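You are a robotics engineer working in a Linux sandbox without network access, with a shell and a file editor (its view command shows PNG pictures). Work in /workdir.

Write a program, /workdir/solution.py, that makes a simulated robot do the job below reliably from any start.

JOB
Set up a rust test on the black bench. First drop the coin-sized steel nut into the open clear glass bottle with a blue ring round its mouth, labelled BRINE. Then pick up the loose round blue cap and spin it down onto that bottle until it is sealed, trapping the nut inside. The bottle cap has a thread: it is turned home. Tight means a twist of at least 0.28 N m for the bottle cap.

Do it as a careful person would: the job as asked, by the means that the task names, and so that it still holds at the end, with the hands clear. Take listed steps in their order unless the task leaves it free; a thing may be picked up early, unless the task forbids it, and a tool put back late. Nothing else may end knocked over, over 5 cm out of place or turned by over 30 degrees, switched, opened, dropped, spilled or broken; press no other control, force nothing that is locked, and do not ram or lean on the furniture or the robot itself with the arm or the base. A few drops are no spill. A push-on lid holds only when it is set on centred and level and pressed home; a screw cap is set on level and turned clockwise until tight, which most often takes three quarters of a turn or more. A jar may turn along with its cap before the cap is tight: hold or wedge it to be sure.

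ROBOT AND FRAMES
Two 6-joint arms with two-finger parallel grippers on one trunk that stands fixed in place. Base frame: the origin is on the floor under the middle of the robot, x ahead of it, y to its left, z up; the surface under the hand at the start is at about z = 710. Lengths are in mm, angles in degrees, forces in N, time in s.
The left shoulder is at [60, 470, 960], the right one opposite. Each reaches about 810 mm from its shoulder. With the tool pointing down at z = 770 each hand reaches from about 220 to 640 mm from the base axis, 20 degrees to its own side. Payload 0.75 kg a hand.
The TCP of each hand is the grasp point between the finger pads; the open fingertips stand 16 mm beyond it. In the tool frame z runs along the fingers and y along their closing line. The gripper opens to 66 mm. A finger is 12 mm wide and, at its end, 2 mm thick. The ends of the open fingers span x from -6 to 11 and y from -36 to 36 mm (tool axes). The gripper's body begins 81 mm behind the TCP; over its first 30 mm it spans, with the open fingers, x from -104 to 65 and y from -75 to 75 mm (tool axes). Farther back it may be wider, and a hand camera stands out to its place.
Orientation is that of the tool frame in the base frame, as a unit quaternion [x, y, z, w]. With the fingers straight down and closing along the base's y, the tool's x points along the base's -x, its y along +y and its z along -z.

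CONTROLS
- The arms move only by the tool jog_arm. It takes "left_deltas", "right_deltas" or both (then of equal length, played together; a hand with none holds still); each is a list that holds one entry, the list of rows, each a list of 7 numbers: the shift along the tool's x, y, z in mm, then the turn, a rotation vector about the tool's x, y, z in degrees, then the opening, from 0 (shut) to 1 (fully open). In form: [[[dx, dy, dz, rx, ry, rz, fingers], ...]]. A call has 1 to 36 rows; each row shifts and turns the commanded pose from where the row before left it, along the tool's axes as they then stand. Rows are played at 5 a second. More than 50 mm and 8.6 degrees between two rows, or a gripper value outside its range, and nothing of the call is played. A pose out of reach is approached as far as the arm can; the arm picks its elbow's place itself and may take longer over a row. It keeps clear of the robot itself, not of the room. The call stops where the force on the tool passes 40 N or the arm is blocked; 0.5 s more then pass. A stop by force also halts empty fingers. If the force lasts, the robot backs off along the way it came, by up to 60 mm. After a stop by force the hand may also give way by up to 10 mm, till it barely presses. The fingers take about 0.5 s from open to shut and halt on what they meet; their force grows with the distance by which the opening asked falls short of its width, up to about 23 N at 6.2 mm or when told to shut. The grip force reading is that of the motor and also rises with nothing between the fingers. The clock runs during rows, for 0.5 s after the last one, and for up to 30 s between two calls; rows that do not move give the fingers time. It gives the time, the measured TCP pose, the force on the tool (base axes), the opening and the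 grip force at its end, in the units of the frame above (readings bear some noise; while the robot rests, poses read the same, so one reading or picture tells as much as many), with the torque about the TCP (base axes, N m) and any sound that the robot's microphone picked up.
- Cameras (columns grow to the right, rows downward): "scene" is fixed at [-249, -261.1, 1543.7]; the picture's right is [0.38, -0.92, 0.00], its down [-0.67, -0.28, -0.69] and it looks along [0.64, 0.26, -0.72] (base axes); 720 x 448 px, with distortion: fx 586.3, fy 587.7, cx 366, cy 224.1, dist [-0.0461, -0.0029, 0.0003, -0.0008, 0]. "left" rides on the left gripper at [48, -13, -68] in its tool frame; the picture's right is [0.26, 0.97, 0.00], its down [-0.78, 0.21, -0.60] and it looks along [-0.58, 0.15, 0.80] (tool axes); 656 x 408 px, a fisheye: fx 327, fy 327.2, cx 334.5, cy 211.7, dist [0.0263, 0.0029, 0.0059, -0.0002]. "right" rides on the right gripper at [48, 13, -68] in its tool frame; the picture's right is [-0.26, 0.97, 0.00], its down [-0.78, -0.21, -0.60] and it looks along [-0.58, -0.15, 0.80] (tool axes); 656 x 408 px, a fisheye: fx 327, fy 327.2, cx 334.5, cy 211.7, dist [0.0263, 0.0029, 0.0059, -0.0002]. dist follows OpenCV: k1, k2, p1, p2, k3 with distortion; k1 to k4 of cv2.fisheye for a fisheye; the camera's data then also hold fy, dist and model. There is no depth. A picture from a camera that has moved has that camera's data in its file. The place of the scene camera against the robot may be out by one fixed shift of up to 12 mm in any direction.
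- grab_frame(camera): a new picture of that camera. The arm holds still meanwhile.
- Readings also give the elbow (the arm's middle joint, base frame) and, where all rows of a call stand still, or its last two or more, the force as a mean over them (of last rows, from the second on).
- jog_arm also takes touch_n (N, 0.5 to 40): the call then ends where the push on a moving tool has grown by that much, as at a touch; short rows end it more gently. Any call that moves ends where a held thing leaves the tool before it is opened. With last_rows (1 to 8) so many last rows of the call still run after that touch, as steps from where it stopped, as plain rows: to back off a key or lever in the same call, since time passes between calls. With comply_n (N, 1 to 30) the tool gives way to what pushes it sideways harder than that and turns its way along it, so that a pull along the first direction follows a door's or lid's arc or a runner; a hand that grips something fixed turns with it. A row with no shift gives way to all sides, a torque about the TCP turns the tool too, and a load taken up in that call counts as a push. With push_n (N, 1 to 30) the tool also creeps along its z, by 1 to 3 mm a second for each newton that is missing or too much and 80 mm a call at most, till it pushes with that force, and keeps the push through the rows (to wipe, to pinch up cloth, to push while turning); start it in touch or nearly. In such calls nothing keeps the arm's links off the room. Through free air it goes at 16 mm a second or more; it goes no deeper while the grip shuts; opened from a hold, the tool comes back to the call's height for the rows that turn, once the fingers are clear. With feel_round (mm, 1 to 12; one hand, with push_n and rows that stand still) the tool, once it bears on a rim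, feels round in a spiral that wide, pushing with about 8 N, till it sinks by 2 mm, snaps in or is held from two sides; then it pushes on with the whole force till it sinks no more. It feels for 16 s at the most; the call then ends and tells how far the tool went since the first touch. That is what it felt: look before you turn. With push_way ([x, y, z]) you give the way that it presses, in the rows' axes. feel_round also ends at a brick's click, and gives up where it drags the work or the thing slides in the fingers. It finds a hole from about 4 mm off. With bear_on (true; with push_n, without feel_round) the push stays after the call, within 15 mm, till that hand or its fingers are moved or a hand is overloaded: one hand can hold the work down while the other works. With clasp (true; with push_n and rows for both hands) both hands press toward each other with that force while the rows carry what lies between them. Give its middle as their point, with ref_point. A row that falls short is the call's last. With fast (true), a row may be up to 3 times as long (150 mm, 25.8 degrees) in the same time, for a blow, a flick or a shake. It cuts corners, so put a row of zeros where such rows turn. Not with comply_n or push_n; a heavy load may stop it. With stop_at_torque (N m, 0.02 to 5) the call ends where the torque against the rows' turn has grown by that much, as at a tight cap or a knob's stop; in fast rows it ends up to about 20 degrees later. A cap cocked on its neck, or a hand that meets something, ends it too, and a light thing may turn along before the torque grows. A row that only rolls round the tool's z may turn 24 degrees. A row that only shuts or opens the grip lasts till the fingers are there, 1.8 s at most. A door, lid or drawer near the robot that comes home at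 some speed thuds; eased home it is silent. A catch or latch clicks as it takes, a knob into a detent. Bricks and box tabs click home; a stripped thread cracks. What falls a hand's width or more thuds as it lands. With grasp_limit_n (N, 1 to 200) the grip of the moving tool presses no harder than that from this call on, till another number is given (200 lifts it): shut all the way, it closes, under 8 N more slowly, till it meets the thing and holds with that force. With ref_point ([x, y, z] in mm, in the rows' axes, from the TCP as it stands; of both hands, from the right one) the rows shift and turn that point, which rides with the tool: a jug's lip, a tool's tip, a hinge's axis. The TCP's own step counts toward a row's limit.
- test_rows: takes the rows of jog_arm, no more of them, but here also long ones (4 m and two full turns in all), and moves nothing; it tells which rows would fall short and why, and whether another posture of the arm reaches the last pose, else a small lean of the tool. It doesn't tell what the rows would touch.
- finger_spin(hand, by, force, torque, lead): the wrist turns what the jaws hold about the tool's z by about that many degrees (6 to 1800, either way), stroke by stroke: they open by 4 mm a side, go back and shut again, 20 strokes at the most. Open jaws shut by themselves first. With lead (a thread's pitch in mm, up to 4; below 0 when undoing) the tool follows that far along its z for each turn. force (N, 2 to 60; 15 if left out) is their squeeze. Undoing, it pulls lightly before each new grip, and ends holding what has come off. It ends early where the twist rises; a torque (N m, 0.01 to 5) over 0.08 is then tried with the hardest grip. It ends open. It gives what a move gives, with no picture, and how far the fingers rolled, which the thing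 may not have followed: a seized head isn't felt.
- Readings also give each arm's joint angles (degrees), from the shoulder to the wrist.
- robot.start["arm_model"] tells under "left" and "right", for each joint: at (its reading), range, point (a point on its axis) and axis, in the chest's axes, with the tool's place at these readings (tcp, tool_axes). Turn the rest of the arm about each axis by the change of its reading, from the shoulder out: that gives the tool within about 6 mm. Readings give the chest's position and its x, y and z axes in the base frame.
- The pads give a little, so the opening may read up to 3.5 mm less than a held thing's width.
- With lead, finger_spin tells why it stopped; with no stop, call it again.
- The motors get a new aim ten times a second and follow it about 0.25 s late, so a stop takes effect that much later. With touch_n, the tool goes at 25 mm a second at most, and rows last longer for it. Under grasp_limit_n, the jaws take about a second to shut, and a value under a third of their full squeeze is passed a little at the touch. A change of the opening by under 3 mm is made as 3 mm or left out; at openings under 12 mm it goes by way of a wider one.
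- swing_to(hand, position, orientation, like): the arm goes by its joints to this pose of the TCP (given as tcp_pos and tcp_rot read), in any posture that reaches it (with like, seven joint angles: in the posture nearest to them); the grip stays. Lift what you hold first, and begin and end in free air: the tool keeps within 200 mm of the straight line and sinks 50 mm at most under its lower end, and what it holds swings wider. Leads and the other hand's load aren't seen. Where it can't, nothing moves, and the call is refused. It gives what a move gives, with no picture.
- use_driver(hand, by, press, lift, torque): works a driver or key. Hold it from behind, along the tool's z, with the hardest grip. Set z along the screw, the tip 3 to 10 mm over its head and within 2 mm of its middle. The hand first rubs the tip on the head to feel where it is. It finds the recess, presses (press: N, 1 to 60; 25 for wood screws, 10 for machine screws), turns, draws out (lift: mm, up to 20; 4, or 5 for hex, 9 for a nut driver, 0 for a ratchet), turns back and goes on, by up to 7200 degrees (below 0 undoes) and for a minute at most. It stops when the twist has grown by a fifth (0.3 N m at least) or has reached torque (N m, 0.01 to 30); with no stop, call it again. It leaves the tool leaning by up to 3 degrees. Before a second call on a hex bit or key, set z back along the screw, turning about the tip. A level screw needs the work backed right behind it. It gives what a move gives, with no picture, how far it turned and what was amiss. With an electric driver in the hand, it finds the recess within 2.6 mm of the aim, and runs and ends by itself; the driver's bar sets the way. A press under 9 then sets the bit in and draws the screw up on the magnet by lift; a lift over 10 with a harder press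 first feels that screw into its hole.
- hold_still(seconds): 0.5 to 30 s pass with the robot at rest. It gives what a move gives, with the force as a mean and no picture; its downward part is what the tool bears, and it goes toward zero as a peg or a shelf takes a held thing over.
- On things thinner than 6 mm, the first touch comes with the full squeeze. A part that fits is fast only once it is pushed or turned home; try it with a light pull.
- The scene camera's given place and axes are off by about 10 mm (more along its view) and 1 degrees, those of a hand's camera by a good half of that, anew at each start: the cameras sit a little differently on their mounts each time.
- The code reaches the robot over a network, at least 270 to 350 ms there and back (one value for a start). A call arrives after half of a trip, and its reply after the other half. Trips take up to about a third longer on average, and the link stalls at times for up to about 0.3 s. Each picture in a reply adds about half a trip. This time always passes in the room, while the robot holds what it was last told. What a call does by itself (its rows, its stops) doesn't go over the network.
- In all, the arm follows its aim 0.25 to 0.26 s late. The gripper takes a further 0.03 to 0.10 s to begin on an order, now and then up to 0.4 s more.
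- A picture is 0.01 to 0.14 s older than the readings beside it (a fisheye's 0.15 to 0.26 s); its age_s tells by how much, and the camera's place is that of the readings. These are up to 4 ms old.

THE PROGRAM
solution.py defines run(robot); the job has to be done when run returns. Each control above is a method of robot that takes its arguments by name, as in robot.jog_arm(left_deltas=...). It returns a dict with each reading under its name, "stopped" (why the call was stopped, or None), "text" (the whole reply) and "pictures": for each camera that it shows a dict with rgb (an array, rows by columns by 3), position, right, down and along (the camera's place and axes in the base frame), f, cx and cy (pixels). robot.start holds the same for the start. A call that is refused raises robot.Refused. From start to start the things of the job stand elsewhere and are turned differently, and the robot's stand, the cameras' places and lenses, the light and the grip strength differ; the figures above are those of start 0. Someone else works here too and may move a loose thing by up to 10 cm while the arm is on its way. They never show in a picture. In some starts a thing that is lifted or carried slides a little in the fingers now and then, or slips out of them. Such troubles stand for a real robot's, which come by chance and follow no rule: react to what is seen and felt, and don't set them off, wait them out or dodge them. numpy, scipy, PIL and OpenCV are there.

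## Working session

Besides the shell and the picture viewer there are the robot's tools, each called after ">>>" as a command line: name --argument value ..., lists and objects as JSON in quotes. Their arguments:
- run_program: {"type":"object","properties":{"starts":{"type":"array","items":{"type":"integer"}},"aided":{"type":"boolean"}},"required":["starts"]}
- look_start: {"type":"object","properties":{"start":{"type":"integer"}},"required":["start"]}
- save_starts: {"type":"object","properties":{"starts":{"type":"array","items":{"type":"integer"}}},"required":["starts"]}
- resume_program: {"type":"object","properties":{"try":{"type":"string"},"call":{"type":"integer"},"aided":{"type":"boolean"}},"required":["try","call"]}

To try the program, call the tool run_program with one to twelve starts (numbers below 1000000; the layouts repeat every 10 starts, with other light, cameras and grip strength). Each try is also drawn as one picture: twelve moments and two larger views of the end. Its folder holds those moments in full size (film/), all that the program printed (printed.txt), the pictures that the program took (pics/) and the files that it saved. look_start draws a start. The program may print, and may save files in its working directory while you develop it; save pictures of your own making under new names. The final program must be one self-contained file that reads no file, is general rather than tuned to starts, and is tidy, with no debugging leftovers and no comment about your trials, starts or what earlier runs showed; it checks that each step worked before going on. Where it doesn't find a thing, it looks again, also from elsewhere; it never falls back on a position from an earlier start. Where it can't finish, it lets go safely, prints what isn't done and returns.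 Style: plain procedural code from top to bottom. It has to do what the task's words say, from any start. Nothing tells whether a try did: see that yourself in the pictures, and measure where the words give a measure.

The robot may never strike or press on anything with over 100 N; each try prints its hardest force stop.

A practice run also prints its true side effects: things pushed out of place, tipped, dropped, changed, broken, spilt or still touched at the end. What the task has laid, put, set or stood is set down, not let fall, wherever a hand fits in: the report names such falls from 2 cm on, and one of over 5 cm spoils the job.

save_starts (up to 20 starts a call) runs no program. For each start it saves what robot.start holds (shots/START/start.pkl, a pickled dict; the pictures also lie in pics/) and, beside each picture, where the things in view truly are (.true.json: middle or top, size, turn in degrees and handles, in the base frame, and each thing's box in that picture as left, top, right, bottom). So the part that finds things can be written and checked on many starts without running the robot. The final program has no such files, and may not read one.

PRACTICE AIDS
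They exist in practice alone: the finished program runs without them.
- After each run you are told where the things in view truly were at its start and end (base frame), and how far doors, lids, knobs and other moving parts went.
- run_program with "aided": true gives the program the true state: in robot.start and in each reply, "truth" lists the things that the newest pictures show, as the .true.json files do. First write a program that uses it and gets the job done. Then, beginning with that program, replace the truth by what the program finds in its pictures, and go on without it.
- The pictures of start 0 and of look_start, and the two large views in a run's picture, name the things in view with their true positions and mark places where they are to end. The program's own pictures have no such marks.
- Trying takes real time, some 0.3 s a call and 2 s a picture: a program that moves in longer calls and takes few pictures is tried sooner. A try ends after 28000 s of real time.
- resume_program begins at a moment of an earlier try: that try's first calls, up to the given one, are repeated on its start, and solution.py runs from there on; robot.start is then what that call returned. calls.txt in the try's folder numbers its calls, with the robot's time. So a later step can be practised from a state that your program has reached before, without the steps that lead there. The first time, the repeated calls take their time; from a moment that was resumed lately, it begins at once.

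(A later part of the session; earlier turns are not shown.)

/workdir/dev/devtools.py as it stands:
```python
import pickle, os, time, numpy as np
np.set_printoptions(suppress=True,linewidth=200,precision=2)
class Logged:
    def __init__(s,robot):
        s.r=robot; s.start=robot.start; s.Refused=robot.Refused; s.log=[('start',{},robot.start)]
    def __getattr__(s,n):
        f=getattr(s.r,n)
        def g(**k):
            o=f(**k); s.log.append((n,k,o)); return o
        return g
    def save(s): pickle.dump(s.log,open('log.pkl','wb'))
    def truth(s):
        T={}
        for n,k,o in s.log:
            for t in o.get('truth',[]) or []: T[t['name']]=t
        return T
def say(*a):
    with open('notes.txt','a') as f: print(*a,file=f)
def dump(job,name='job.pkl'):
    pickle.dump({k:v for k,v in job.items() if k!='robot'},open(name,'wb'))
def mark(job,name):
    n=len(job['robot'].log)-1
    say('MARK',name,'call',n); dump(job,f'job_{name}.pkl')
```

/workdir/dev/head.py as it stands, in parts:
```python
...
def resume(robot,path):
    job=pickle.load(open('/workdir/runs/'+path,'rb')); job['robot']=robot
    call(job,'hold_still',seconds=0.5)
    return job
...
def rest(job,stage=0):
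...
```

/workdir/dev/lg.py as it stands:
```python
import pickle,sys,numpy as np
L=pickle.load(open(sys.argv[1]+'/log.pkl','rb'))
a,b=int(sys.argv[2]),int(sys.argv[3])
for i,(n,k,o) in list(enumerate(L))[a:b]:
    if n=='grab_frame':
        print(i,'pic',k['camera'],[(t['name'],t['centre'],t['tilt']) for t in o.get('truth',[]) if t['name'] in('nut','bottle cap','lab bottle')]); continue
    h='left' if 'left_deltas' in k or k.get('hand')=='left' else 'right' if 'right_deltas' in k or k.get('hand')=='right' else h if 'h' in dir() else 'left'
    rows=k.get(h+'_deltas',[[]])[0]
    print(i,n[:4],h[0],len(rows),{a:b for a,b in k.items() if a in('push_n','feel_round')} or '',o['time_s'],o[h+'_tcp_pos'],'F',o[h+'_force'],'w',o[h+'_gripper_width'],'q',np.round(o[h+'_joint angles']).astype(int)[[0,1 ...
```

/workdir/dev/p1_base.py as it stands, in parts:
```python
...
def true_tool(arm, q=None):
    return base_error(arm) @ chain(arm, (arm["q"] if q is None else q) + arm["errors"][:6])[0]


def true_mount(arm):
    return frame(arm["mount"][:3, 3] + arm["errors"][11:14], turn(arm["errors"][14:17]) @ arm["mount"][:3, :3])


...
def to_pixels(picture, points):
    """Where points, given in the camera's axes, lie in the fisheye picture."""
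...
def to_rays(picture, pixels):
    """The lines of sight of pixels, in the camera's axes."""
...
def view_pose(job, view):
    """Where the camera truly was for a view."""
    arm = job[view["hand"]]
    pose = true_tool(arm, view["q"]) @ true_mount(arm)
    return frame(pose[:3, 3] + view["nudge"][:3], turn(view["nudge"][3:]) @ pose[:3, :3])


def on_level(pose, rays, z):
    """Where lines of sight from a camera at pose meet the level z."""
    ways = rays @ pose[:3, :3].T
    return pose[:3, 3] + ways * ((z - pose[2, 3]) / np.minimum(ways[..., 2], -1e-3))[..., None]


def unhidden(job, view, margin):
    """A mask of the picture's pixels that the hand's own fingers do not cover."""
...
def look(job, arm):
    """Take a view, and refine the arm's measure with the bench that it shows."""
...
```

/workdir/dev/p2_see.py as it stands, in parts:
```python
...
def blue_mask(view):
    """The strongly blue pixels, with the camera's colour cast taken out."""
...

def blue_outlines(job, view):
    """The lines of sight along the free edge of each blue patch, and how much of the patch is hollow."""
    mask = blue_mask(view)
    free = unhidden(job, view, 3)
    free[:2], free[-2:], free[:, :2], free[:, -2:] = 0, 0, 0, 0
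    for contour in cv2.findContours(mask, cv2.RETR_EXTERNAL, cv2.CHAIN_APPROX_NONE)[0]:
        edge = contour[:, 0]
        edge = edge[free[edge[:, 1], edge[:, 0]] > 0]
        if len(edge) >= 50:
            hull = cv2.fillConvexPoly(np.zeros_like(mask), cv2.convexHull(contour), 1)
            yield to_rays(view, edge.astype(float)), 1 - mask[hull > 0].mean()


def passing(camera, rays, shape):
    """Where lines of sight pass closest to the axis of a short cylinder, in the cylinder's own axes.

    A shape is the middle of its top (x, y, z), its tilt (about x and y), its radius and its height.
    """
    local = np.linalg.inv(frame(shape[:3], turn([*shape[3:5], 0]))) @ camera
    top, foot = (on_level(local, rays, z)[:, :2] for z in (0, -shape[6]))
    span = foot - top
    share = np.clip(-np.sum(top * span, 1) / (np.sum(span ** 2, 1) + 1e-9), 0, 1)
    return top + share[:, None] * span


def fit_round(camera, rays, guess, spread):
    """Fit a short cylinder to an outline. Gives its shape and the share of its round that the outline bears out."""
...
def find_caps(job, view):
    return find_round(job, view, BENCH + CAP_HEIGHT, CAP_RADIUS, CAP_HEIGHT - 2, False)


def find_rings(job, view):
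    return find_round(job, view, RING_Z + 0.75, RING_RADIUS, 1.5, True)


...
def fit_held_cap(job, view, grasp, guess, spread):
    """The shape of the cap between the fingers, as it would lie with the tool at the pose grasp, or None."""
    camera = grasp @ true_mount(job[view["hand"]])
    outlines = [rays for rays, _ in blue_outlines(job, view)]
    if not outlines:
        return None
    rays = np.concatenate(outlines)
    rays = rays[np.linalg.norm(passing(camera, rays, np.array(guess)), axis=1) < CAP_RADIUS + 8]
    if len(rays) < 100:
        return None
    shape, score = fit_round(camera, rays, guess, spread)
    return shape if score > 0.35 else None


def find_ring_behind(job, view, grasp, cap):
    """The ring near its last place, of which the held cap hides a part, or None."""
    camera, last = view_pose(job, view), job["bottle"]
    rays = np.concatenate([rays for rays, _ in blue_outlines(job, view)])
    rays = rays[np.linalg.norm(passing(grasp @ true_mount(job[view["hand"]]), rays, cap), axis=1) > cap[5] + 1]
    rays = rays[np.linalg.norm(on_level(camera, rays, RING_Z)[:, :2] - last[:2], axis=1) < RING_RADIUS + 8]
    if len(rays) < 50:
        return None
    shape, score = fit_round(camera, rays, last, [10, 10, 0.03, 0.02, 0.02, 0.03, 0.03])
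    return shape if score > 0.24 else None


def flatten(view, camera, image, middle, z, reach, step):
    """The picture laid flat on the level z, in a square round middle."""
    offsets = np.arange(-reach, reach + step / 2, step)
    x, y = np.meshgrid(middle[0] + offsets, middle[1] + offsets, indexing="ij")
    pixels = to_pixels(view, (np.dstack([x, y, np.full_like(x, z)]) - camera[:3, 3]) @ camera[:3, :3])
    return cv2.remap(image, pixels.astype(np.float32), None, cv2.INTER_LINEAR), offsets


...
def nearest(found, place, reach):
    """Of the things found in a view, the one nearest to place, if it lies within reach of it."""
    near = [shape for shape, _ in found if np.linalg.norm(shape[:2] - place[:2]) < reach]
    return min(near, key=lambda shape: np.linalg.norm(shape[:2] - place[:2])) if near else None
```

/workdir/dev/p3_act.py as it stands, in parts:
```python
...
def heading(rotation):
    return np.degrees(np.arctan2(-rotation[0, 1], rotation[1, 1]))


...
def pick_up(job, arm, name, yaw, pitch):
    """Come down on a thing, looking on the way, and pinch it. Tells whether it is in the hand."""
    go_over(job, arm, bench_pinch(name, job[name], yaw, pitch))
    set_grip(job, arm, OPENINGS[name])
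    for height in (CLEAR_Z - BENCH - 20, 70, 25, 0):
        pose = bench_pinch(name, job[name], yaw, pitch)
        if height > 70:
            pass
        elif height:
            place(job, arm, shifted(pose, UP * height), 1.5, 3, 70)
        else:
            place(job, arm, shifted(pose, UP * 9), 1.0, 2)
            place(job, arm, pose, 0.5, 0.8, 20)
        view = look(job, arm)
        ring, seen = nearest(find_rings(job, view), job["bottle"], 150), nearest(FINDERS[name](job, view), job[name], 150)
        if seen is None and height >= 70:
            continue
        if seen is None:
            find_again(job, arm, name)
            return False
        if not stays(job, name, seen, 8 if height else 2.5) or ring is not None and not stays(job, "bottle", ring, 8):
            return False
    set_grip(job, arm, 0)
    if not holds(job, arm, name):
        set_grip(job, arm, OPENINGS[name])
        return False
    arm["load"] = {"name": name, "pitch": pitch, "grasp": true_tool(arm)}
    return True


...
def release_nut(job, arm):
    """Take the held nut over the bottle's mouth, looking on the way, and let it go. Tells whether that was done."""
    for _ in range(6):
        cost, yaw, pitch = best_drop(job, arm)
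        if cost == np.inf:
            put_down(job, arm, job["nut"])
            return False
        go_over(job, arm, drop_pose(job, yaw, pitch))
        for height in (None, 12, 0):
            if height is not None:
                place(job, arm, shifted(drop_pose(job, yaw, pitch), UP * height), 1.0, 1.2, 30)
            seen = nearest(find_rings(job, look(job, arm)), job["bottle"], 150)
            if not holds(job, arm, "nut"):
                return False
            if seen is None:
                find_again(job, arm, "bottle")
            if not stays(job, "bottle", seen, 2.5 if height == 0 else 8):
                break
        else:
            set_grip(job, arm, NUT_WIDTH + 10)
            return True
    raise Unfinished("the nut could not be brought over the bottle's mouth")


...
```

View /workdir/pics/m0.png

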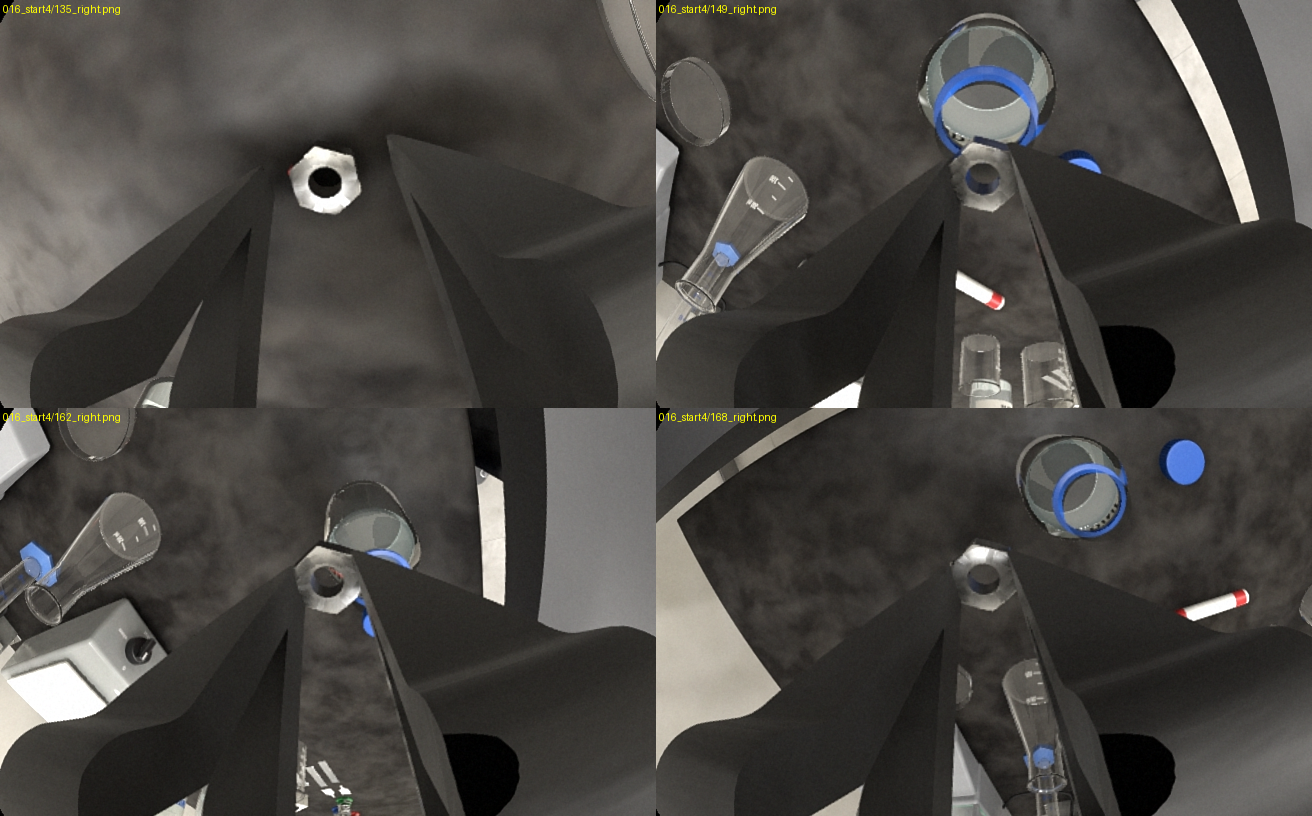

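```bash
cd /workdir; cat dev/t10.py; echo ----; cat dev/t9.py; ls runs/01[0-5]*/*.pkl; python3 dev/lg.py runs/016_start4 175 200 | cut -c1-260 | grep -i -E "left the|w 0\.|w 1\." | head
```

```text
exec(open('/workdir/dev/head.py').read())
import sys
rows=[]
for p in sys.argv[1:]:
    job=pickle.load(open(p,'rb'))
    ims=[]
    for dz in (0,40,80,120):
        layers, coarse = [], MAP[::4, ::4]+UP*dz
        for view in job["views"][:24]:
            pose = view_pose(job, view)
            pixels = to_pixels(view, (coarse - pose[:3, 3]) @ pose[:3, :3]).astype(np.float32)
            light = cv2.GaussianBlur(np.log(view["rgb"].astype(np.float32).mean(2) + 8), (0, 0), 1.5)
            flat, bare = cv2.remap(light, pixels, None, cv2.INTER_LINEAR), view["bare"][::4, ::4] > 0
            if dz==0: view['lev']=np.median(flat[bare])
            hidden = cv2.remap(unhidden(job, view, 12), pixels, None, cv2.INTER_NEAREST) == 0
            hidden |= np.linalg.norm(coarse[..., :2] - pose[:2, 3], axis=-1) > (1.5 if dz==0 else 2.2) * (pose[2, 3] - BENCH-dz)
            layers.append(np.ma.array(flat - view['lev'], mask=hidden))
        A=np.ma.array(layers).filled(np.nan)
        m=np.nan_to_num(np.nanpercentile(A,50 if dz==0 else 25,axis=0),nan=1.0)
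        im=np.clip(m*200+60,0,255).astype(np.uint8)[::-1,::-1]
        im=cv2.resize(im,None,fx=2,fy=2,interpolation=0); im=np.dstack([im]*3); im[...,2][im[...,0]>0.3*200+60]=255
        ims.append(im)
    rows.append(np.hstack(ims))
cv2.imwrite('/workdir/pics/m0.png',np.vstack(rows))
----
exec(open('/workdir/dev/head.py').read())
import time
say=print
job=pickle.load(open('/workdir/runs/008_start1/job_cal.pkl','rb'))
map_clutter(job)
LAY=[((319,-261),(279,-83),(300,70)),((317,-183),(257,-18),(300,120)),((476,-195),(323,-117),(350,70)),((264,-193),(414,62),(300,170)),((427,-74),(291,-2),(300,120)),((412,-125),(430,-10),(300,170)),((450,-185),(432,16),(350,120)),((339,-185),(352,-87),(300,120)),((383,-184),(340,6),(350,170)),((265,-170),(398,-75),(300,170))]
for i,(n,b,c) in enumerate(LAY):
    job['nut'][:2]=n;job['bottle'][:2]=b;job['cap'][:2]=c
    t=time.time()
    for name in ('nut','cap'):
        deliveries = {hand: delivery_costs(job, job[hand], name) for hand in HANDS}
        pinches = [(*best_pinch(job, job[hand], name, job[name], pitch), hand, pitch) for hand in HANDS for pitch in deliveries[hand]]
        cost, yaw, hand, pitch = min(pinches, key=lambda plan: plan[0] + deliveries[plan[2]][plan[3]])
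        print(i,name,'%.0f+%.0f'%(cost,deliveries[hand][pitch]),int(yaw),hand,pitch,'relay %.0f'%(min(pinches)[0] + min(min(costs.values()) for costs in deliveries.values())), np.array(best_drop(job,job[hand])) if name=='nut' else '')
    plan_turning(job); print('   t %.1f'%(time.time()-t))
runs/010_start1/log.pkl
runs/011_start1/job_regrip.pkl
runs/011_start1/log.pkl
runs/012_start1/log.pkl
runs/013_start1/job_side.pkl
runs/013_start1/log.pkl
runs/014_start1/job_both.pkl
runs/014_start1/log.pkl
runs/015_start4/job_cal.pkl
runs/015_start4/job_end.pkl
runs/015_start4/log.pkl
181 jog_ r 23  394.8 [301.2, -78.4, 958.0] F [0.1, 0.6, 0.8] w 0.0 q [56, 25, 74, 4, 86, -6] stopped in row 10 (right hand): the held thing left the tool; the commanded pose is now the measured one
182 jog_ r 16  398.8 [288.4, -69.8, 955.4] F [-9.0, -14.6, -3.4] w 0.0 q [57, 27, 73, 8, 88, 56] 
183 hold r 0  400.3 [288.4, -69.6, 955.5] F [-6.6, -11.1, -0.6] w 0.0 q [57, 27, 73, 8, 88, 56] 
185 jog_ r 16  406.0 [297.5, -18.2, 903.8] F [-12.0, -22.7, -3.8] w 0.0 q [61, 38, 63, 3, 84, -2] 
186 hold r 0  407.5 [297.6, -17.9, 903.9] F [-11.1, -19.7, -2.6] w 0.0 q [61, 38, 63, 3, 84, -2] 
```

```bash
cd /workdir; python3 - <<'E'
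import re
s=open('dev/p2_see.py').read()
old=s[s.index('def blue_outlines'):s.index('def passing')]
new='''def blue_outlines(job, view, outer=True):
    """The lines of sight along the free edge of each blue patch (or its outer part), and how hollow the patch is."""
    mask = blue_mask(view)
    free = unhidden(job, view, 3)
    free[:2], free[-2:], free[:, :2], free[:, -2:] = 0, 0, 0, 0
    for contour in cv2.findContours(mask, cv2.RETR_EXTERNAL, cv2.CHAIN_APPROX_NONE)[0]:
        if len(contour) < 50:
            continue
        hull = cv2.fillConvexPoly(np.zeros_like(mask), cv2.convexHull(contour), 1)
        kept = free > cv2.erode(hull, np.ones((5, 5), np.uint8)) if outer else free > 0
        edge = contour[kept[contour[:, 0, 1], contour[:, 0, 0]], 0]
        if len(edge) >= 40:
            yield to_rays(view, edge.astype(float)), 1 - mask[hull > 0].mean()


'''
s=s.replace(old,new)
s=s.replace("outlines = [rays for rays, _ in blue_outlines(job, view)]\n    if not outlines:\n        return None\n    rays = np.concatenate(outlines)\n","rays = np.concatenate([np.zeros((0, 3))] + [rays for rays, _ in blue_outlines(job, view, False)])\n")
old=s[s.index('def find_ring_behind'):s.index('def flatten')]
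new='''def see_ring(job, view, grasp=None, cap=None):
    """The ring near its last place, where the fingers and what they hold may hide much of it, or None."""
    camera, last = view_pose(job, view), job["bottle"]
    whole = nearest(find_rings(job, view), last, 150)
    if whole is not None:
        return whole
    rays = np.concatenate([np.zeros((0, 3))] + [rays for rays, _ in blue_outlines(job, view)])
    if cap is not None:
        rays = rays[np.linalg.norm(passing(grasp @ true_mount(job[view["hand"]]), rays, cap), axis=1) > cap[5] + 1]
    rays = rays[np.linalg.norm(on_level(camera, rays, RING_Z)[:, :2] - last[:2], axis=1) < RING_RADIUS + 8]
    if len(rays) < 50:
        return None
    shape, score = fit_round(camera, rays, [*last[:2], *RING[2:]], [10, 10, 0.03, 0.02, 0.02, 0.03, 0.03])
    return shape if score > 0.24 else None


'''
s=s.replace(old,new)
open('dev/p2_see.py','w').write(s)
E
cat > dev/t11.py <<'E'
exec(open('/workdir/dev/head.py').read())
import sys
job=pickle.load(open(sys.argv[1],'rb'))
RING=np.array([0,0,834.75,0,0,20.7,1.5])
print(job['bottle'])
for i,v in enumerate(job['views']):
    r=find_rings(job,v)
    print(i,v['hand'],'w%.0f'%v['width'],view_pose(job,v)[:3,3],[(s[[0,1,5]],round(c,2)) for s,c in r], see_ring(job,v) if not r else '', [(s[[0,1,5]],round(c,2)) for s,c in find_caps(job,v)])
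E
python3 dev/t11.py runs/016_start4/job_end.pkl | cut -c1-200
```

```text
[297.13   2.3  834.75  -0.     0.    20.77   1.47]
0 left w66 [ 289.39  256.66 1035.09] [] None [(array([304.28, 124.32,  20.91]), 1.0)]
1 left w66 [ 396.37  285.43 1020.59] [(array([297.71,   3.01,  20.89]), 1.0)]  []
2 left w66 [ 285.37  126.77 1011.02] [(array([297.43,   2.39,  20.72]), 1.0)]  [(array([304.22, 124.25,  20.9 ]), 1.0)]
3 left w66 [300.46  72.74 994.48] [] None [(array([303.99, 124.28,  20.87]), 1.0)]
4 left w66 [ 260.75   43.64 1005.4 ] [(array([297.13,   2.44,  20.73]), 1.0)]  [(array([695.41, -69.1 ,  20.93]), np.float64(0.69)), (array([304.31, 124.33,  20.89]), 1.0)]
5 left w66 [286.22 128.86 980.36] [(array([297.44,   2.69,  20.74]), 1.0)]  []
6 left w66 [ 297.73  164.07 1011.82] [] None [(array([304.35, 124.4 ,  20.97]), 0.88)]
7 left w66 [ 336.76  149.35 1021.6 ] [(array([297.51,   1.9 ,  20.73]), 1.0)]  [(array([304.16, 124.12,  20.82]), 1.0)]
8 left w66 [373.83 108.49 969.66] [(array([297.72,   2.37,  20.78]), 1.0)]  []
9 left w66 [ 355.21  154.96 1018.98] [(array([297.64,   1.91,  20.81]), 1.0)]  [(array([304.21, 124.13,  20.81]), 1.0)]
10 left w66 [ 437.87  129.91 1000.81] [(array([298.67,   2.46,  20.5 ]), 1.0)]  [(array([304.28, 124.33,  20.8 ]), 1.0)]
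11 left w66 [309.51 109.42 993.46] [(array([297.54,   2.05,  20.71]), 1.0)]  []
12 right w66 [ 290.85 -233.1  1028.61] [] None []
13 right w66 [ 388.26 -266.6  1016.87] [] None [(array([304.1 , 123.04,  20.92]), 0.62)]
14 right w66 [ 280.94  -99.99 1009.13] [(array([297.44,   2.47,  20.88]), np.float64(0.69))]  [(array([696.19, -86.16,  20.88]), np.float64(0.69))]
15 right w66 [ 294.74  -47.61 1000.29] [] None []
16 right w66 [ 248.46  -19.86 1004.41] [(array([297.26,   2.33,  20.65]), 1.0)]  [(array([304.44, 124.42,  20.87]), 1.0)]
17 right w66 [ 272.1  -104.74  979.35] [] [296.8    1.61 834.75  -0.     0.    20.7    1.5 ] []
18 right w66 [ 282.59 -142.03 1008.34] [] None []
19 right w66 [ 324.55 -129.71 1012.89] [] [297.27   2.31 834.75  -0.    -0.    20.7    1.5 ] []
20 right w66 [365.83 -89.39 973.21] [(array([297.01,   1.28,  20.83]), 0.67)]  [(array([304.17, 123.3 ,  20.81]), 1.0)]
21 right w66 [ 342.9  -136.42 1014.26] [(array([297.21,   2.52,  20.84]), np.float64(0.69))]  []
22 right w66 [ 430.12 -112.49 1001.92] [(array([298.07,   1.35,  20.36]), 1.0)]  [(array([304.75, 123.28,  20.8 ]), 1.0)]
23 right w66 [291.95 -86.25 988.31] [(array([296.74,   2.21,  20.75]), 0.71)]  []
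24 right w34 [465.87 -71.43 965.8 ] [] None []
25 right w34 [463.95 -74.34 865.3 ] [] None []
26 right w34 [464.14 -73.83 819.95] [] None []
27 right w34 [464.1  -73.46 795.08] [] None []
28 right w15 [264.3  -31.52 957.39] [(array([296.79,   2.34,  20.71]), 0.75)]  []
29 right w15 [ 296.57 -105.57 1008.65] [] [297.24   1.96 834.75   0.    -0.    20.7    1.5 ] [(array([698.01, -83.86,  21.12]), 0.71)]
30 right w15 [ 250.74  -37.04 1009.25] [(array([297.21,   2.39,  20.77]), 0.88)]  [(array([304.49, 124.27,  20.89]), 1.0)]
31 right w15 [265.13 -30.87 957.42] [(array([296.84,   2.27,  20.7 ]), 0.75)]  []
32 right w15 [ 296.8  -104.83 1005.45] [] None [(array([696.74, -84.18,  21.1 ]), np.float64(0.7))]
33 right w15 [ 250.27  -36.64 1012.69] [(array([297.23,   2.47,  20.78]), 0.88)]  [(array([304.36, 124.33,  20.9 ]), 1.0)]
34 right w15 [265.32 -31.57 955.74] [(array([296.9 ,   2.19,  20.7 ]), 0.71)]  []
35 right w15 [ 296.56 -104.97 1005.58] [] None [(array([697.11, -83.99,  21.09]), 0.79)]
36 right w15 [ 251.54  -36.09 1012.48] [(array([297.19,   2.37,  20.8 ]), 0.92)]  [(array([304.4 , 124.2 ,  20.93]), 1.0)]
37 right w15 [265.47 -33.24 955.51] [(array([296.97,   2.11,  20.68]), 0.67)]  []
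38 right w15 [ 296.64 -105.04 1006.92] [] None [(array([697.18, -84.13,  21.1 ]), 0.71)]
39 right w15 [ 250.21  -37.63 1011.36] [(array([297.19,   2.33,  20.77]), 0.88)]  [(array([304.38, 124.3 ,  20.92]), 1.0)]
40 right w15 [264.8  -31.63 956.83] [(array([296.9 ,   2.21,  20.67]), 0.75)]  []
41 right w15 [ 296.65 -105.03 1005.96] [] None [(array([697.  , -84.05,  21.1 ]), 0.67)]
42 right w0 [ 251.39  -37.2  1011.21] [(array([297.19,   2.33,  20.8 ]), 0.92)]  [(array([304.54, 124.26,  20.91]), 1.0)]
43 right w0 [265.83 -30.96 957.29] [(array([296.86,   2.16,  20.69]), 0.88)]  [(array([303.93, 124.09,  20.88]), 1.0)]
44 right w66 [ 284.14 -161.03 1008.11] [] None []
45 right w66 [ 432.67 -134.29 1006.86] [(array([298.3 ,   1.57,  20.42]), 0.92)]  [(array([304.98, 123.24,  20.78]), 1.0)]
46 right w66 [ 275.82 -124.32  990.77] [(array([296.86,   2.31,  20.93]), 0.75)]  []
47 left w66 [282.72 126.   984.18] [(array([297.29,   2.83,  20.7 ]), 1.0)]  []
48 left w66 [370.51 101.54 981.62] [(array([297.78,   2.5 ,  20.78]), 0.79)]  []
49 left w66 [ 301.95  105.26 1002.66] [(array([297.55,   2.24,  20.72]), 1.0)]  []
50 right w66 [ 253.94  -35.53 1008.2 ] [(array([297.33,   2.4 ,  20.77]), 0.92)]  [(array([304.43, 124.25,  20.88]), 1.0)]
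51 right w66 [ 325.39 -149.47 1022.42] [(array([297.41,   2.57,  20.93]), np.float64(0.65))]  []
52 right w66 [ 298.72 -105.2  1006.61] [(array([296.99,   2.4 ,  20.85]), np.float64(0.7))]  [(array([697.55, -83.55,  21.11]), np.float64(0.71))]
53 right w66 [ 298.6   -64.94 1014.81] [] None []
54 right w66 [ 386.42 -283.35 1023.04] [] [297.08   0.55 834.75  -0.    -0.    20.7    1.5 ] []
55 right w66 [ 277.15 -117.14 1021.96] [(array([297.51,   2.45,  20.93]), np.float64(0.67))]  []
56 right w66 [ 346.27 -152.64 1016.33] [(array([297.43,   2.24,  20.77]), np.float64(0.67))]  []
57 right w66 [ 365.56 -105.86  986.25] [(array([296.76,   1.66,  20.76]), 0.75)]  [(array([304.27, 123.42,  20.82]), 1.0)]
58 right w66 [ 285.55 -246.89 1045.58] [] [297.46   1.72 834.75  -0.    -0.    20.7    1.5 ] []
59 left w66 [435.62 128.89 997.55] [(array([298.57,   2.5 ,  20.48]), 1.0)]  [(array([304.26, 124.22,  20.8 ]), 1.0)]
60 left w66 [ 287.69  159.86 1006.47] [] None [(array([304.31, 124.27,  20.96]), 0.88)]
61 left w66 [ 253.19   40.35 1004.98] [(array([297.23,   2.5 ,  20.73]), 1.0)]  [(array([304.39, 124.53,  20.81]), 1.0)]
62 left w66 [ 346.65  150.29 1010.05] [(array([297.44,   2.17,  20.79]), 1.0)]  [(array([304.2 , 123.94,  20.77]), 1.0)]
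63 left w66 [ 331.84  149.08 1016.45] [(array([297.46,   1.99,  20.72]), 1.0)]  [(array([304.21, 124.22,  20.83]), 1.0)]
64 left w66 [ 294.68   68.3  1005.77] [] None [(array([304.05, 124.35,  20.89]), 1.0)]
65 left w66 [ 278.61  120.66 1017.69] [(array([297.33,   2.47,  20.7 ]), 1.0)]  [(array([304.29, 124.3 ,  20.92]), 1.0)]
66 left w66 [ 390.4   283.5  1017.14] [(array([297.59,   3.07,  20.98]), 1.0)]  [(array([303.89, 124.36,  20.99]), 0.62)]
67 left w66 [ 286.11  250.91 1039.34] [] [297.48   2.75 834.75   0.     0.    20.7    1.5 ] [(array([304.27, 124.31,  20.95]), 1.0)]
68 right w66 [268.54 -31.54 957.22] [(array([297.04,   2.19,  20.71]), 0.96)]  [(array([304.33, 124.19,  20.9 ]), 0.83)]
69 right w66 [285.11 -61.56 981.98] [(array([296.95,   1.9 ,  20.68]), 1.0)]  [(array([304.01, 124.09,  20.93]), 1.0)]
70 right w66 [241.46 -21.97 982.94] [(array([297.17,   2.41,  20.68]), 1.0)]  [(array([304.18, 124.36,  20.9 ]), 1.0)]
71 right w66 [ 247.65  -65.41 1004.38] [(array([297.14,   2.29,  20.77]), 0.96)]  [(array([304.2 , 124.43,  20.99]), 1.0)]
```

```bash
cd /workdir; python3 - <<'E'
s=open('dev/p2_see.py').read()
s=s.replace("[*last[:2], *RING[2:]]","last")
open('dev/p2_see.py','w').write(s)
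s=open('dev/p3_act.py').read()
s=s.replace('''            seen = nearest(find_rings(job, look(job, arm)), job["bottle"], 150)
            if not holds''','''            seen = see_ring(job, look(job, arm))
            say('  nut over',height,seen)
            if not holds''')
s=s.replace('''            seen = nearest(find_rings(job, view), job["bottle"], 150)
            seen = find_ring_behind(job, view, grasp, cap) if seen is None else seen
''','''            seen = see_ring(job, view, grasp, cap)
''')
open('dev/p3_act.py','w').write(s)
E
cat > solution.py <<'E'
exec(open('/workdir/dev/head.py').read())
def run(robot):
    robot=Logged(robot)
    try:
        rest(resume(robot,'016_start4/job_cal.pkl'))
    finally: robot.save()
E
```

```text
(no output)
```

>>> resume_program --try "016_start4" --call 84 --aided true

```text
start 4: the program ran to its end; ended at 1226 s after 482 calls; force stops 0; side effects: none; picture: runs/017_start4/film.png
truly, at the start (base frame, mm): nut middle [427.0, -74.0, 714.0], turned -165.0 degrees; lab bottle middle [291.0, -2.0, 780.0], turned 120.0 degrees; bottle cap middle [300.0, 120.0, 718.0], turned -90.0 degrees; marker pen middle [471.0, 147.0, 719.0], turned -176.0 degrees; marker cap middle [476.0, 96.0, 718.0], turned -176.0 degrees; stirrer plate heat dial middle [573.0, 145.0, 760.0], turned to 270.0 degrees (shut 270.0, open 0.0); stirrer plate stir dial middle [573.0, 55.0, 760.0], turned to 0.0 degrees (shut 0.0, open 180.0); conical flask middle [530.0, -70.0, 782.0], turned -90.0 degrees; small lab beaker middle [561.0, 271.0, 748.0], turned -120.0 degrees; medium lab beaker middle [510.0, 360.0, 757.0], turned -80.0 degrees
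truly, at the end (base frame, mm): lab bottle middle [291.0, -2.0, 780.0], turned 120.0 degrees; medium lab beaker middle [510.0, 360.0, 757.0], turned -80.0 degrees; bottle cap middle [301.0, 113.0, 718.0], turned -77.0 degrees; marker pen middle [471.0, 147.0, 719.0], turned -176.0 degrees; pad of report forms middle [490.0, -340.0, 714.0], turned -85.0 degrees; small lab beaker middle [561.0, 271.0, 748.0], turned -120.0 degrees; first strip end middle [470.0, 454.0, 711.0], turned to 0.0 degrees (shut 0.0, open 90.0); petri dish middle [500.0, -190.0, 717.0], turned -90.0 degrees; marker cap middle [476.0, 96.0, 718.0], turned -176.0 degrees; blue bottle cap middle [660.0, 400.0, 878.0], turned -90.0 degrees; second strip end middle [501.0, 469.0, 711.0], turned to 0.0 degrees (shut 0.0, open 90.0); stirrer plate heat dial middle [573.0, 145.0, 760.0], turned to 270.0 degrees (shut 270.0, open 0.0); aluminium strip middle [470.0, 504.0, 711.0], turned -90.0 degrees; third strip end middle [538.0, 457.0, 711.0], turned to 0.0 degrees (shut 0.0, open 90.0); aluminium strip middle [501.0, 519.0, 711.0], turned -90.0 degrees; conical flask middle [530.0, -70.0, 782.0], turned -90.0 degrees
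truly, parts that move: stirrer plate heat dial turns from 270 (shut) to 0 (open) degrees: 270 at the start, 270 to 270 on the way, 270 at the end; stirrer plate stir dial turns from 0 (shut) to 180 (open) degrees: 0 at the start, 0 to 0 on the way, 0 at the end; first strip end turns from 0 (shut) to 90 (open) degrees: 0 at the start, 0 to 0 on the way, 0 at the end; second strip end turns from 0 (shut) to 90 (open) degrees: 0 at the start, 0 to 0 on the way, 0 at the end; third strip end turns from 0 (shut) to 90 (open) degrees: 0 at the start, 0 to 0 on the way, 0 at the end; lab balance tare button slides from 0 (shut) to 2 (open) mm: -0 at the start, -0 to -0 on the way, -0 at the end
FAIL Unfinished("the cap did not get on the bottle's neck")
```

```bash
cd /workdir; cut -c1-260 runs/017_start4/notes.txt
```

```text
plan nut (np.float64(15.879141298446008), 'right', np.float64(195.1699233119161), 12, np.True_)
  nut over None [296.9    2.01 834.75   0.     0.    20.71   1.5 ]
  nut over 12 [296.97   1.93 834.75   0.     0.    20.65   1.5 ]
  nut over 0 [296.9    1.96 834.75   0.     0.    20.64   1.5 ]
  sunken 0.5644835
  sunken 0.7468766
TRUTH nut t=297 ('nut', ([289.0, 0.0, 718.0], 77.0, 0, [714.0, 722.0])) ('bottle cap', ([300.0, 120.0, 718.0], -90.0, 0, [710.0, 726.0])) ('lab bottle', ([291.0, -2.0, 780.0], 120.0, 0, [710.0, 850.0]))
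MARK nut call 68
plan cap (np.float64(8.563835335975082), 'left', np.int64(50), 0, np.True_)
  bring None [304.53 122.5  725.46   1.25  -0.81  20.74  13.87] [297.47   2.62 834.75  -0.    -0.    20.66   1.49]
plan cap (np.float64(10.808468786412067), 'left', np.int64(-50), -8, np.True_)
  bring None [305.09 123.33 723.87  -1.54   0.51  20.84  14.39] [297.56   2.65 834.75  -0.    -0.    20.66   1.49]
  bring 12 [304.67 123.53 723.9   -1.77  -0.19  20.84  14.39] [297.39   2.58 834.75  -0.    -0.    20.66   1.49]
  bring 3 [298.41 128.45 727.43  -4.92  -5.17  20.85  14.39] None
plan cap (np.float64(10.809237875049108), 'left', np.int64(-50), -8, np.True_)
  bring None [303.7  124.19 724.43  -2.36  -0.06  20.76  14.19] [297.47   2.68 834.75   0.     0.    20.61   1.49]
  bring 12 [303.1  124.35 724.57  -2.19  -1.06  20.76  14.19] [297.59   2.51 834.75   0.     0.    20.61   1.49]
  bring 3 [296.93 129.12 728.13  -5.18  -5.83  20.76  14.19] None
plan cap (np.float64(10.810498969777813), 'left', np.int64(-50), -8, np.True_)
  bring None [303.1  122.49 724.68  -2.3   -0.11  20.84  14.14] [297.55   2.7  834.75   0.     0.    20.61   1.48]
  bring 12 [302.73 122.59 724.79  -2.35  -0.84  20.84  14.14] [297.59   2.65 834.75   0.     0.    20.61   1.48]
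  bring 3 [296.75 126.98 728.2   -4.68  -5.98  20.84  14.14] None
plan cap (np.float64(10.813144357910229), 'left', np.int64(-50), -8, np.True_)
  bring None [303.81 120.37 725.05  -2.19  -0.36  20.81  14.19] [297.58   2.66 834.75   0.     0.    20.59   1.49]
  bring 12 [303.36 120.59 725.16  -2.37  -1.06  20.81  14.19] [297.52   2.66 834.75   0.     0.    20.59   1.49]
  bring 3 [297.79 125.03 728.34  -5.2   -5.46  20.81  14.19] None
plan cap (np.float64(10.811248588546158), 'left', np.int64(-50), -8, np.True_)
  bring None [305.67 118.97 724.99  -2.29  -0.77  20.76  14.33] [297.61   2.64 834.75  -0.     0.    20.56   1.49]
  bring 12 [305.24 119.1  725.14  -2.09  -1.18  20.76  14.33] [297.51   2.61 834.75  -0.     0.    20.56   1.49]
  bring 3 [299.45 123.24 728.35  -4.17  -6.21  20.76  14.33] None
FAIL Unfinished("the cap did not get on the bottle's neck") Traceback (most recent call last):
  File "<string>", line 25, in rest
  File "p3_act", line 482, in set_cap_on
<run_path>.Unfinished: the cap did not get on the bottle's neck

TRUTH end t=1225 ('nut', ([289.0, 0.0, 718.0], 77.0, 0, [714.0, 722.0])) ('bottle cap', ([301.0, 113.0, 718.0], -77.0, 0, [710.0, 726.0])) ('lab bottle', ([291.0, -2.0, 780.0], 120.0, 0, [710.0, 850.0]))
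```

View /workdir/runs/017_start4/film.png

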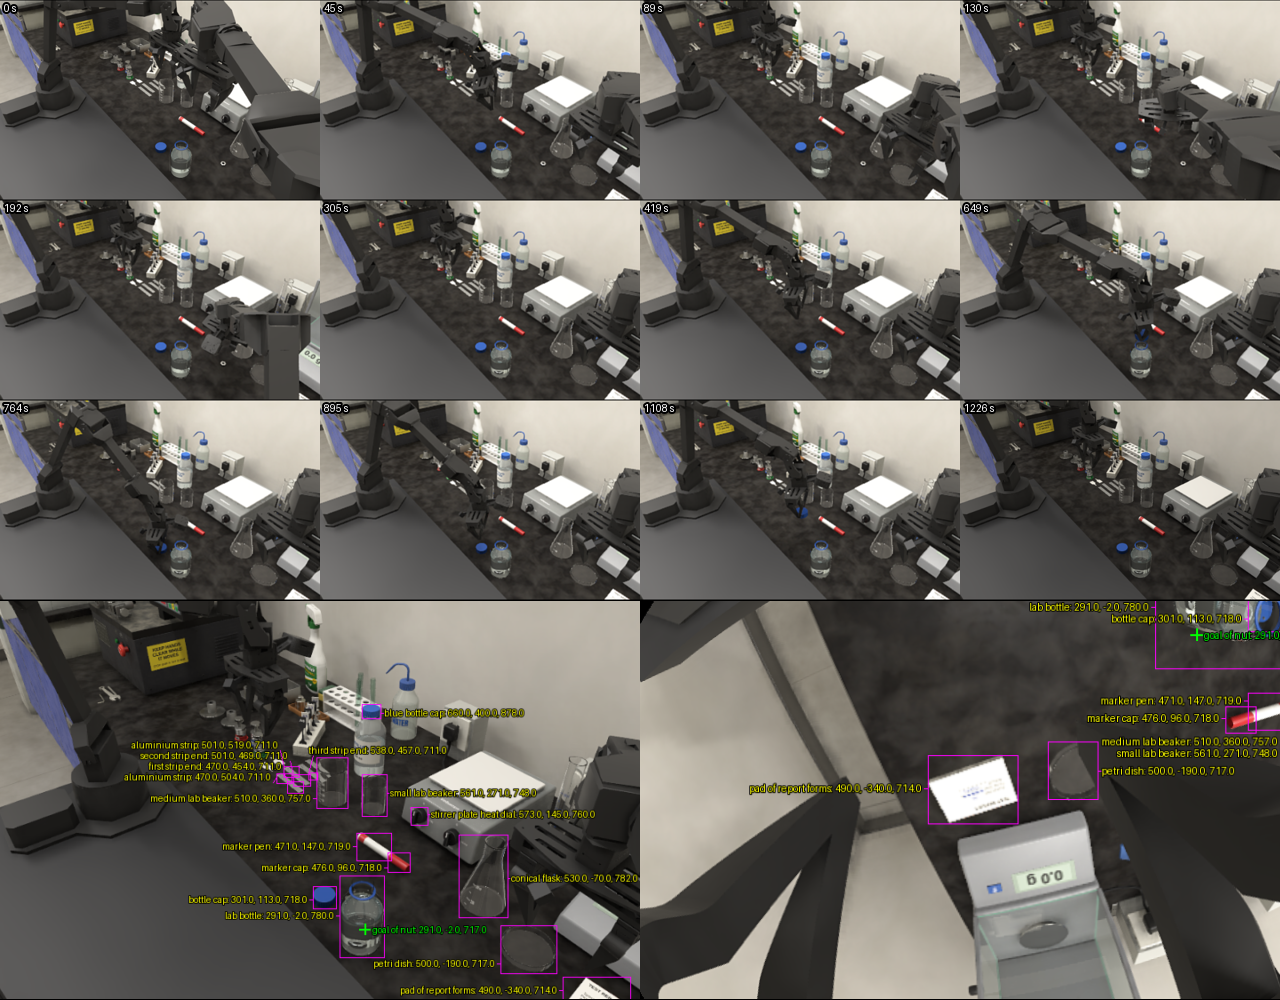

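```bash
cd /workdir; cat > dev/vv.py <<'E'
# montage of job views with fitted outlines: vv.py job.pkl i j k...
exec(open('/workdir/dev/head.py').read())
import sys
job=pickle.load(open(sys.argv[1],'rb'))
if len(sys.argv)==2:
    for i,v in enumerate(job['views']):
        if i>23: print(i,v['hand'],'w%.1f'%v['width'],true_tool(job[v['hand']],v['q'])[:3,3],'%.0f'%heading(true_tool(job[v['hand']],v['q'])[:3,:3]))
    sys.exit()
ims=[]
for a in sys.argv[2:]:
    v=job['views'][int(a)]; im=v['rgb'].copy()
    for rays,_ in blue_outlines(job,v,False):
        p=to_pixels(v,rays).round().astype(int); im[p[:,1],p[:,0]]=(255,0,0)
    cv2.putText(im,a,(5,20),0,0.6,(255,255,0),1)
    ims.append(im)
if len(ims)%2: ims.append(ims[0]*0)
cv2.imwrite('/workdir/pics/m0.png',np.vstack([np.hstack(ims[i:i+2]) for i in range(0,len(ims),2)])[...,::-1])
E
python3 dev/vv.py runs/017_start4/job_end.pkl | head -40
```

```text
24 right w34.0 [431.8  -67.9  895.95] -164
25 right w34.0 [430.55 -69.7  796.98] -165
26 right w34.0 [432.72 -67.88 754.89] -165
27 right w34.0 [432.44 -67.58 727.95] -165
28 right w15.1 [297.11   2.41 898.21] 63
29 right w15.1 [297.11   1.43 881.2 ] 63
30 right w15.1 [296.88   1.16 870.3 ] 63
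31 right w65.9 [296.82   2.23 902.45] 63
32 right w65.9 [288.21 -15.66 919.05] 103
33 left w58.0 [304.34 124.72 894.07] 50
34 left w58.0 [304.52 123.89 796.86] 50
35 left w58.0 [302.92 123.8  752.27] 50
36 left w58.0 [304.24 123.69 727.57] 50
37 left w40.3 [305.42 122.32 727.53] 50
38 left w40.3 [296.34   0.8  896.73] -30
39 left w39.7 [297.77   2.21 878.66] -30
40 left w65.7 [300.44 129.82 950.15] -0
41 left w57.8 [301.91 123.57 896.54] -50
42 left w57.8 [302.72 124.85 797.41] -50
43 left w57.8 [301.55 123.65 752.04] -50
44 left w57.8 [302.32 124.01 727.38] -50
45 left w39.9 [303.08 124.58 727.12] -50
46 left w39.7 [297.     2.44 899.3 ] -30
47 left w39.7 [295.79   2.99 880.33] -30
48 left w39.7 [295.83   2.86 871.42] -30
49 left w39.7 [310.52  61.11 945.03] -90
50 left w39.7 [289.45  50.3  944.34] 0
51 left w39.7 [301.36   1.07 896.02] -29
52 left w65.5 [299.42 129.35 955.  ] -1
53 left w57.5 [303.01 122.69 897.12] -50
54 left w57.5 [303.02 125.15 797.52] -50
55 left w57.5 [302.24 124.99 753.81] -50
56 left w57.5 [302.11 124.18 727.82] -50
57 left w39.7 [302.19 124.9  727.52] -50
58 left w39.7 [295.01   2.24 898.57] -30
59 left w39.7 [296.53   2.71 879.67] -30
60 left w39.7 [296.83   2.82 870.69] -30
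61 left w39.7 [310.03  60.6  946.7 ] -90
62 left w39.7 [288.93  51.21 945.12] 0
63 left w39.7 [304.13   0.52 896.58] -30
```

```bash
cd /workdir; python3 dev/vv.py runs/017_start4/job_end.pkl 31 32 37 38 39 46 47 48; python3 dev/lg.py runs/017_start4 0 400 | grep pic | sed -n 10,28p | cut -c1-200
```

```text
73 pic left [('nut', [289.0, 0.0, 718.0], 0), ('lab bottle', [291.0, -2.0, 780.0], 0), ('bottle cap', [300.0, 120.0, 718.0], 0)]
77 pic left [('nut', [289.0, 0.0, 718.0], 0), ('lab bottle', [291.0, -2.0, 780.0], 0), ('bottle cap', [300.0, 120.0, 718.0], 0)]
80 pic left [('nut', [289.0, 0.0, 718.0], 0), ('lab bottle', [291.0, -2.0, 780.0], 0), ('bottle cap', [300.0, 120.0, 718.0], 0)]
84 pic left [('nut', [289.0, 0.0, 718.0], 0), ('lab bottle', [291.0, -2.0, 780.0], 0), ('bottle cap', [300.0, 120.0, 718.0], 0)]
87 pic left [('nut', [289.0, 0.0, 718.0], 0), ('lab bottle', [291.0, -2.0, 780.0], 0), ('bottle cap', [301.0, 118.0, 718.0], 0)]
94 pic left [('nut', [289.0, 0.0, 718.0], 0), ('lab bottle', [291.0, -2.0, 780.0], 0), ('bottle cap', [290.0, -4.0, 888.0], 0)]
98 pic left [('nut', [289.0, 0.0, 718.0], 0), ('lab bottle', [291.0, -2.0, 780.0], 0), ('bottle cap', [292.0, -2.0, 869.0], 2)]
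115 pic left [('nut', [289.0, 0.0, 718.0], 0), ('lab bottle', [291.0, -2.0, 780.0], 0), ('bottle cap', [299.0, 118.0, 718.0], 0)]
120 pic left [('nut', [289.0, 0.0, 718.0], 0), ('lab bottle', [291.0, -2.0, 780.0], 0), ('bottle cap', [299.0, 118.0, 718.0], 0)]
124 pic left [('nut', [289.0, 0.0, 718.0], 0), ('lab bottle', [291.0, -2.0, 780.0], 0), ('bottle cap', [299.0, 118.0, 718.0], 0)]
127 pic left [('nut', [289.0, 0.0, 718.0], 0), ('lab bottle', [291.0, -2.0, 780.0], 0), ('bottle cap', [299.0, 118.0, 718.0], 0)]
137 pic left [('nut', [289.0, 0.0, 718.0], 0), ('lab bottle', [291.0, -2.0, 780.0], 0), ('bottle cap', [299.0, 118.0, 718.0], 0)]
140 pic left [('nut', [289.0, 0.0, 718.0], 0), ('lab bottle', [291.0, -2.0, 780.0], 0), ('bottle cap', [300.0, 118.0, 718.0], 0)]
147 pic left [('nut', [289.0, 0.0, 718.0], 0), ('lab bottle', [291.0, -2.0, 780.0], 0), ('bottle cap', [293.0, -3.0, 889.0], 1)]
152 pic left [('nut', [289.0, 0.0, 718.0], 0), ('lab bottle', [291.0, -2.0, 780.0], 0), ('bottle cap', [292.0, -2.0, 870.0], 2)]
157 pic left [('nut', [289.0, 0.0, 718.0], 0), ('lab bottle', [291.0, -2.0, 780.0], 0), ('bottle cap', [291.0, -2.0, 861.0], 3)]
163 pic left [('nut', [289.0, 0.0, 718.0], 0), ('lab bottle', [291.0, -2.0, 780.0], 0), ('bottle cap', [305.0, 55.0, 934.0], 9)]
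167 pic left [('nut', [289.0, 0.0, 718.0], 0), ('lab bottle', [291.0, -2.0, 780.0], 0), ('bottle cap', [284.0, 46.0, 934.0], 14)]
170 pic left [('nut', [289.0, 0.0, 718.0], 0), ('lab bottle', [291.0, -2.0, 780.0], 0), ('bottle cap', [296.0, -4.0, 886.0], 9)]
```

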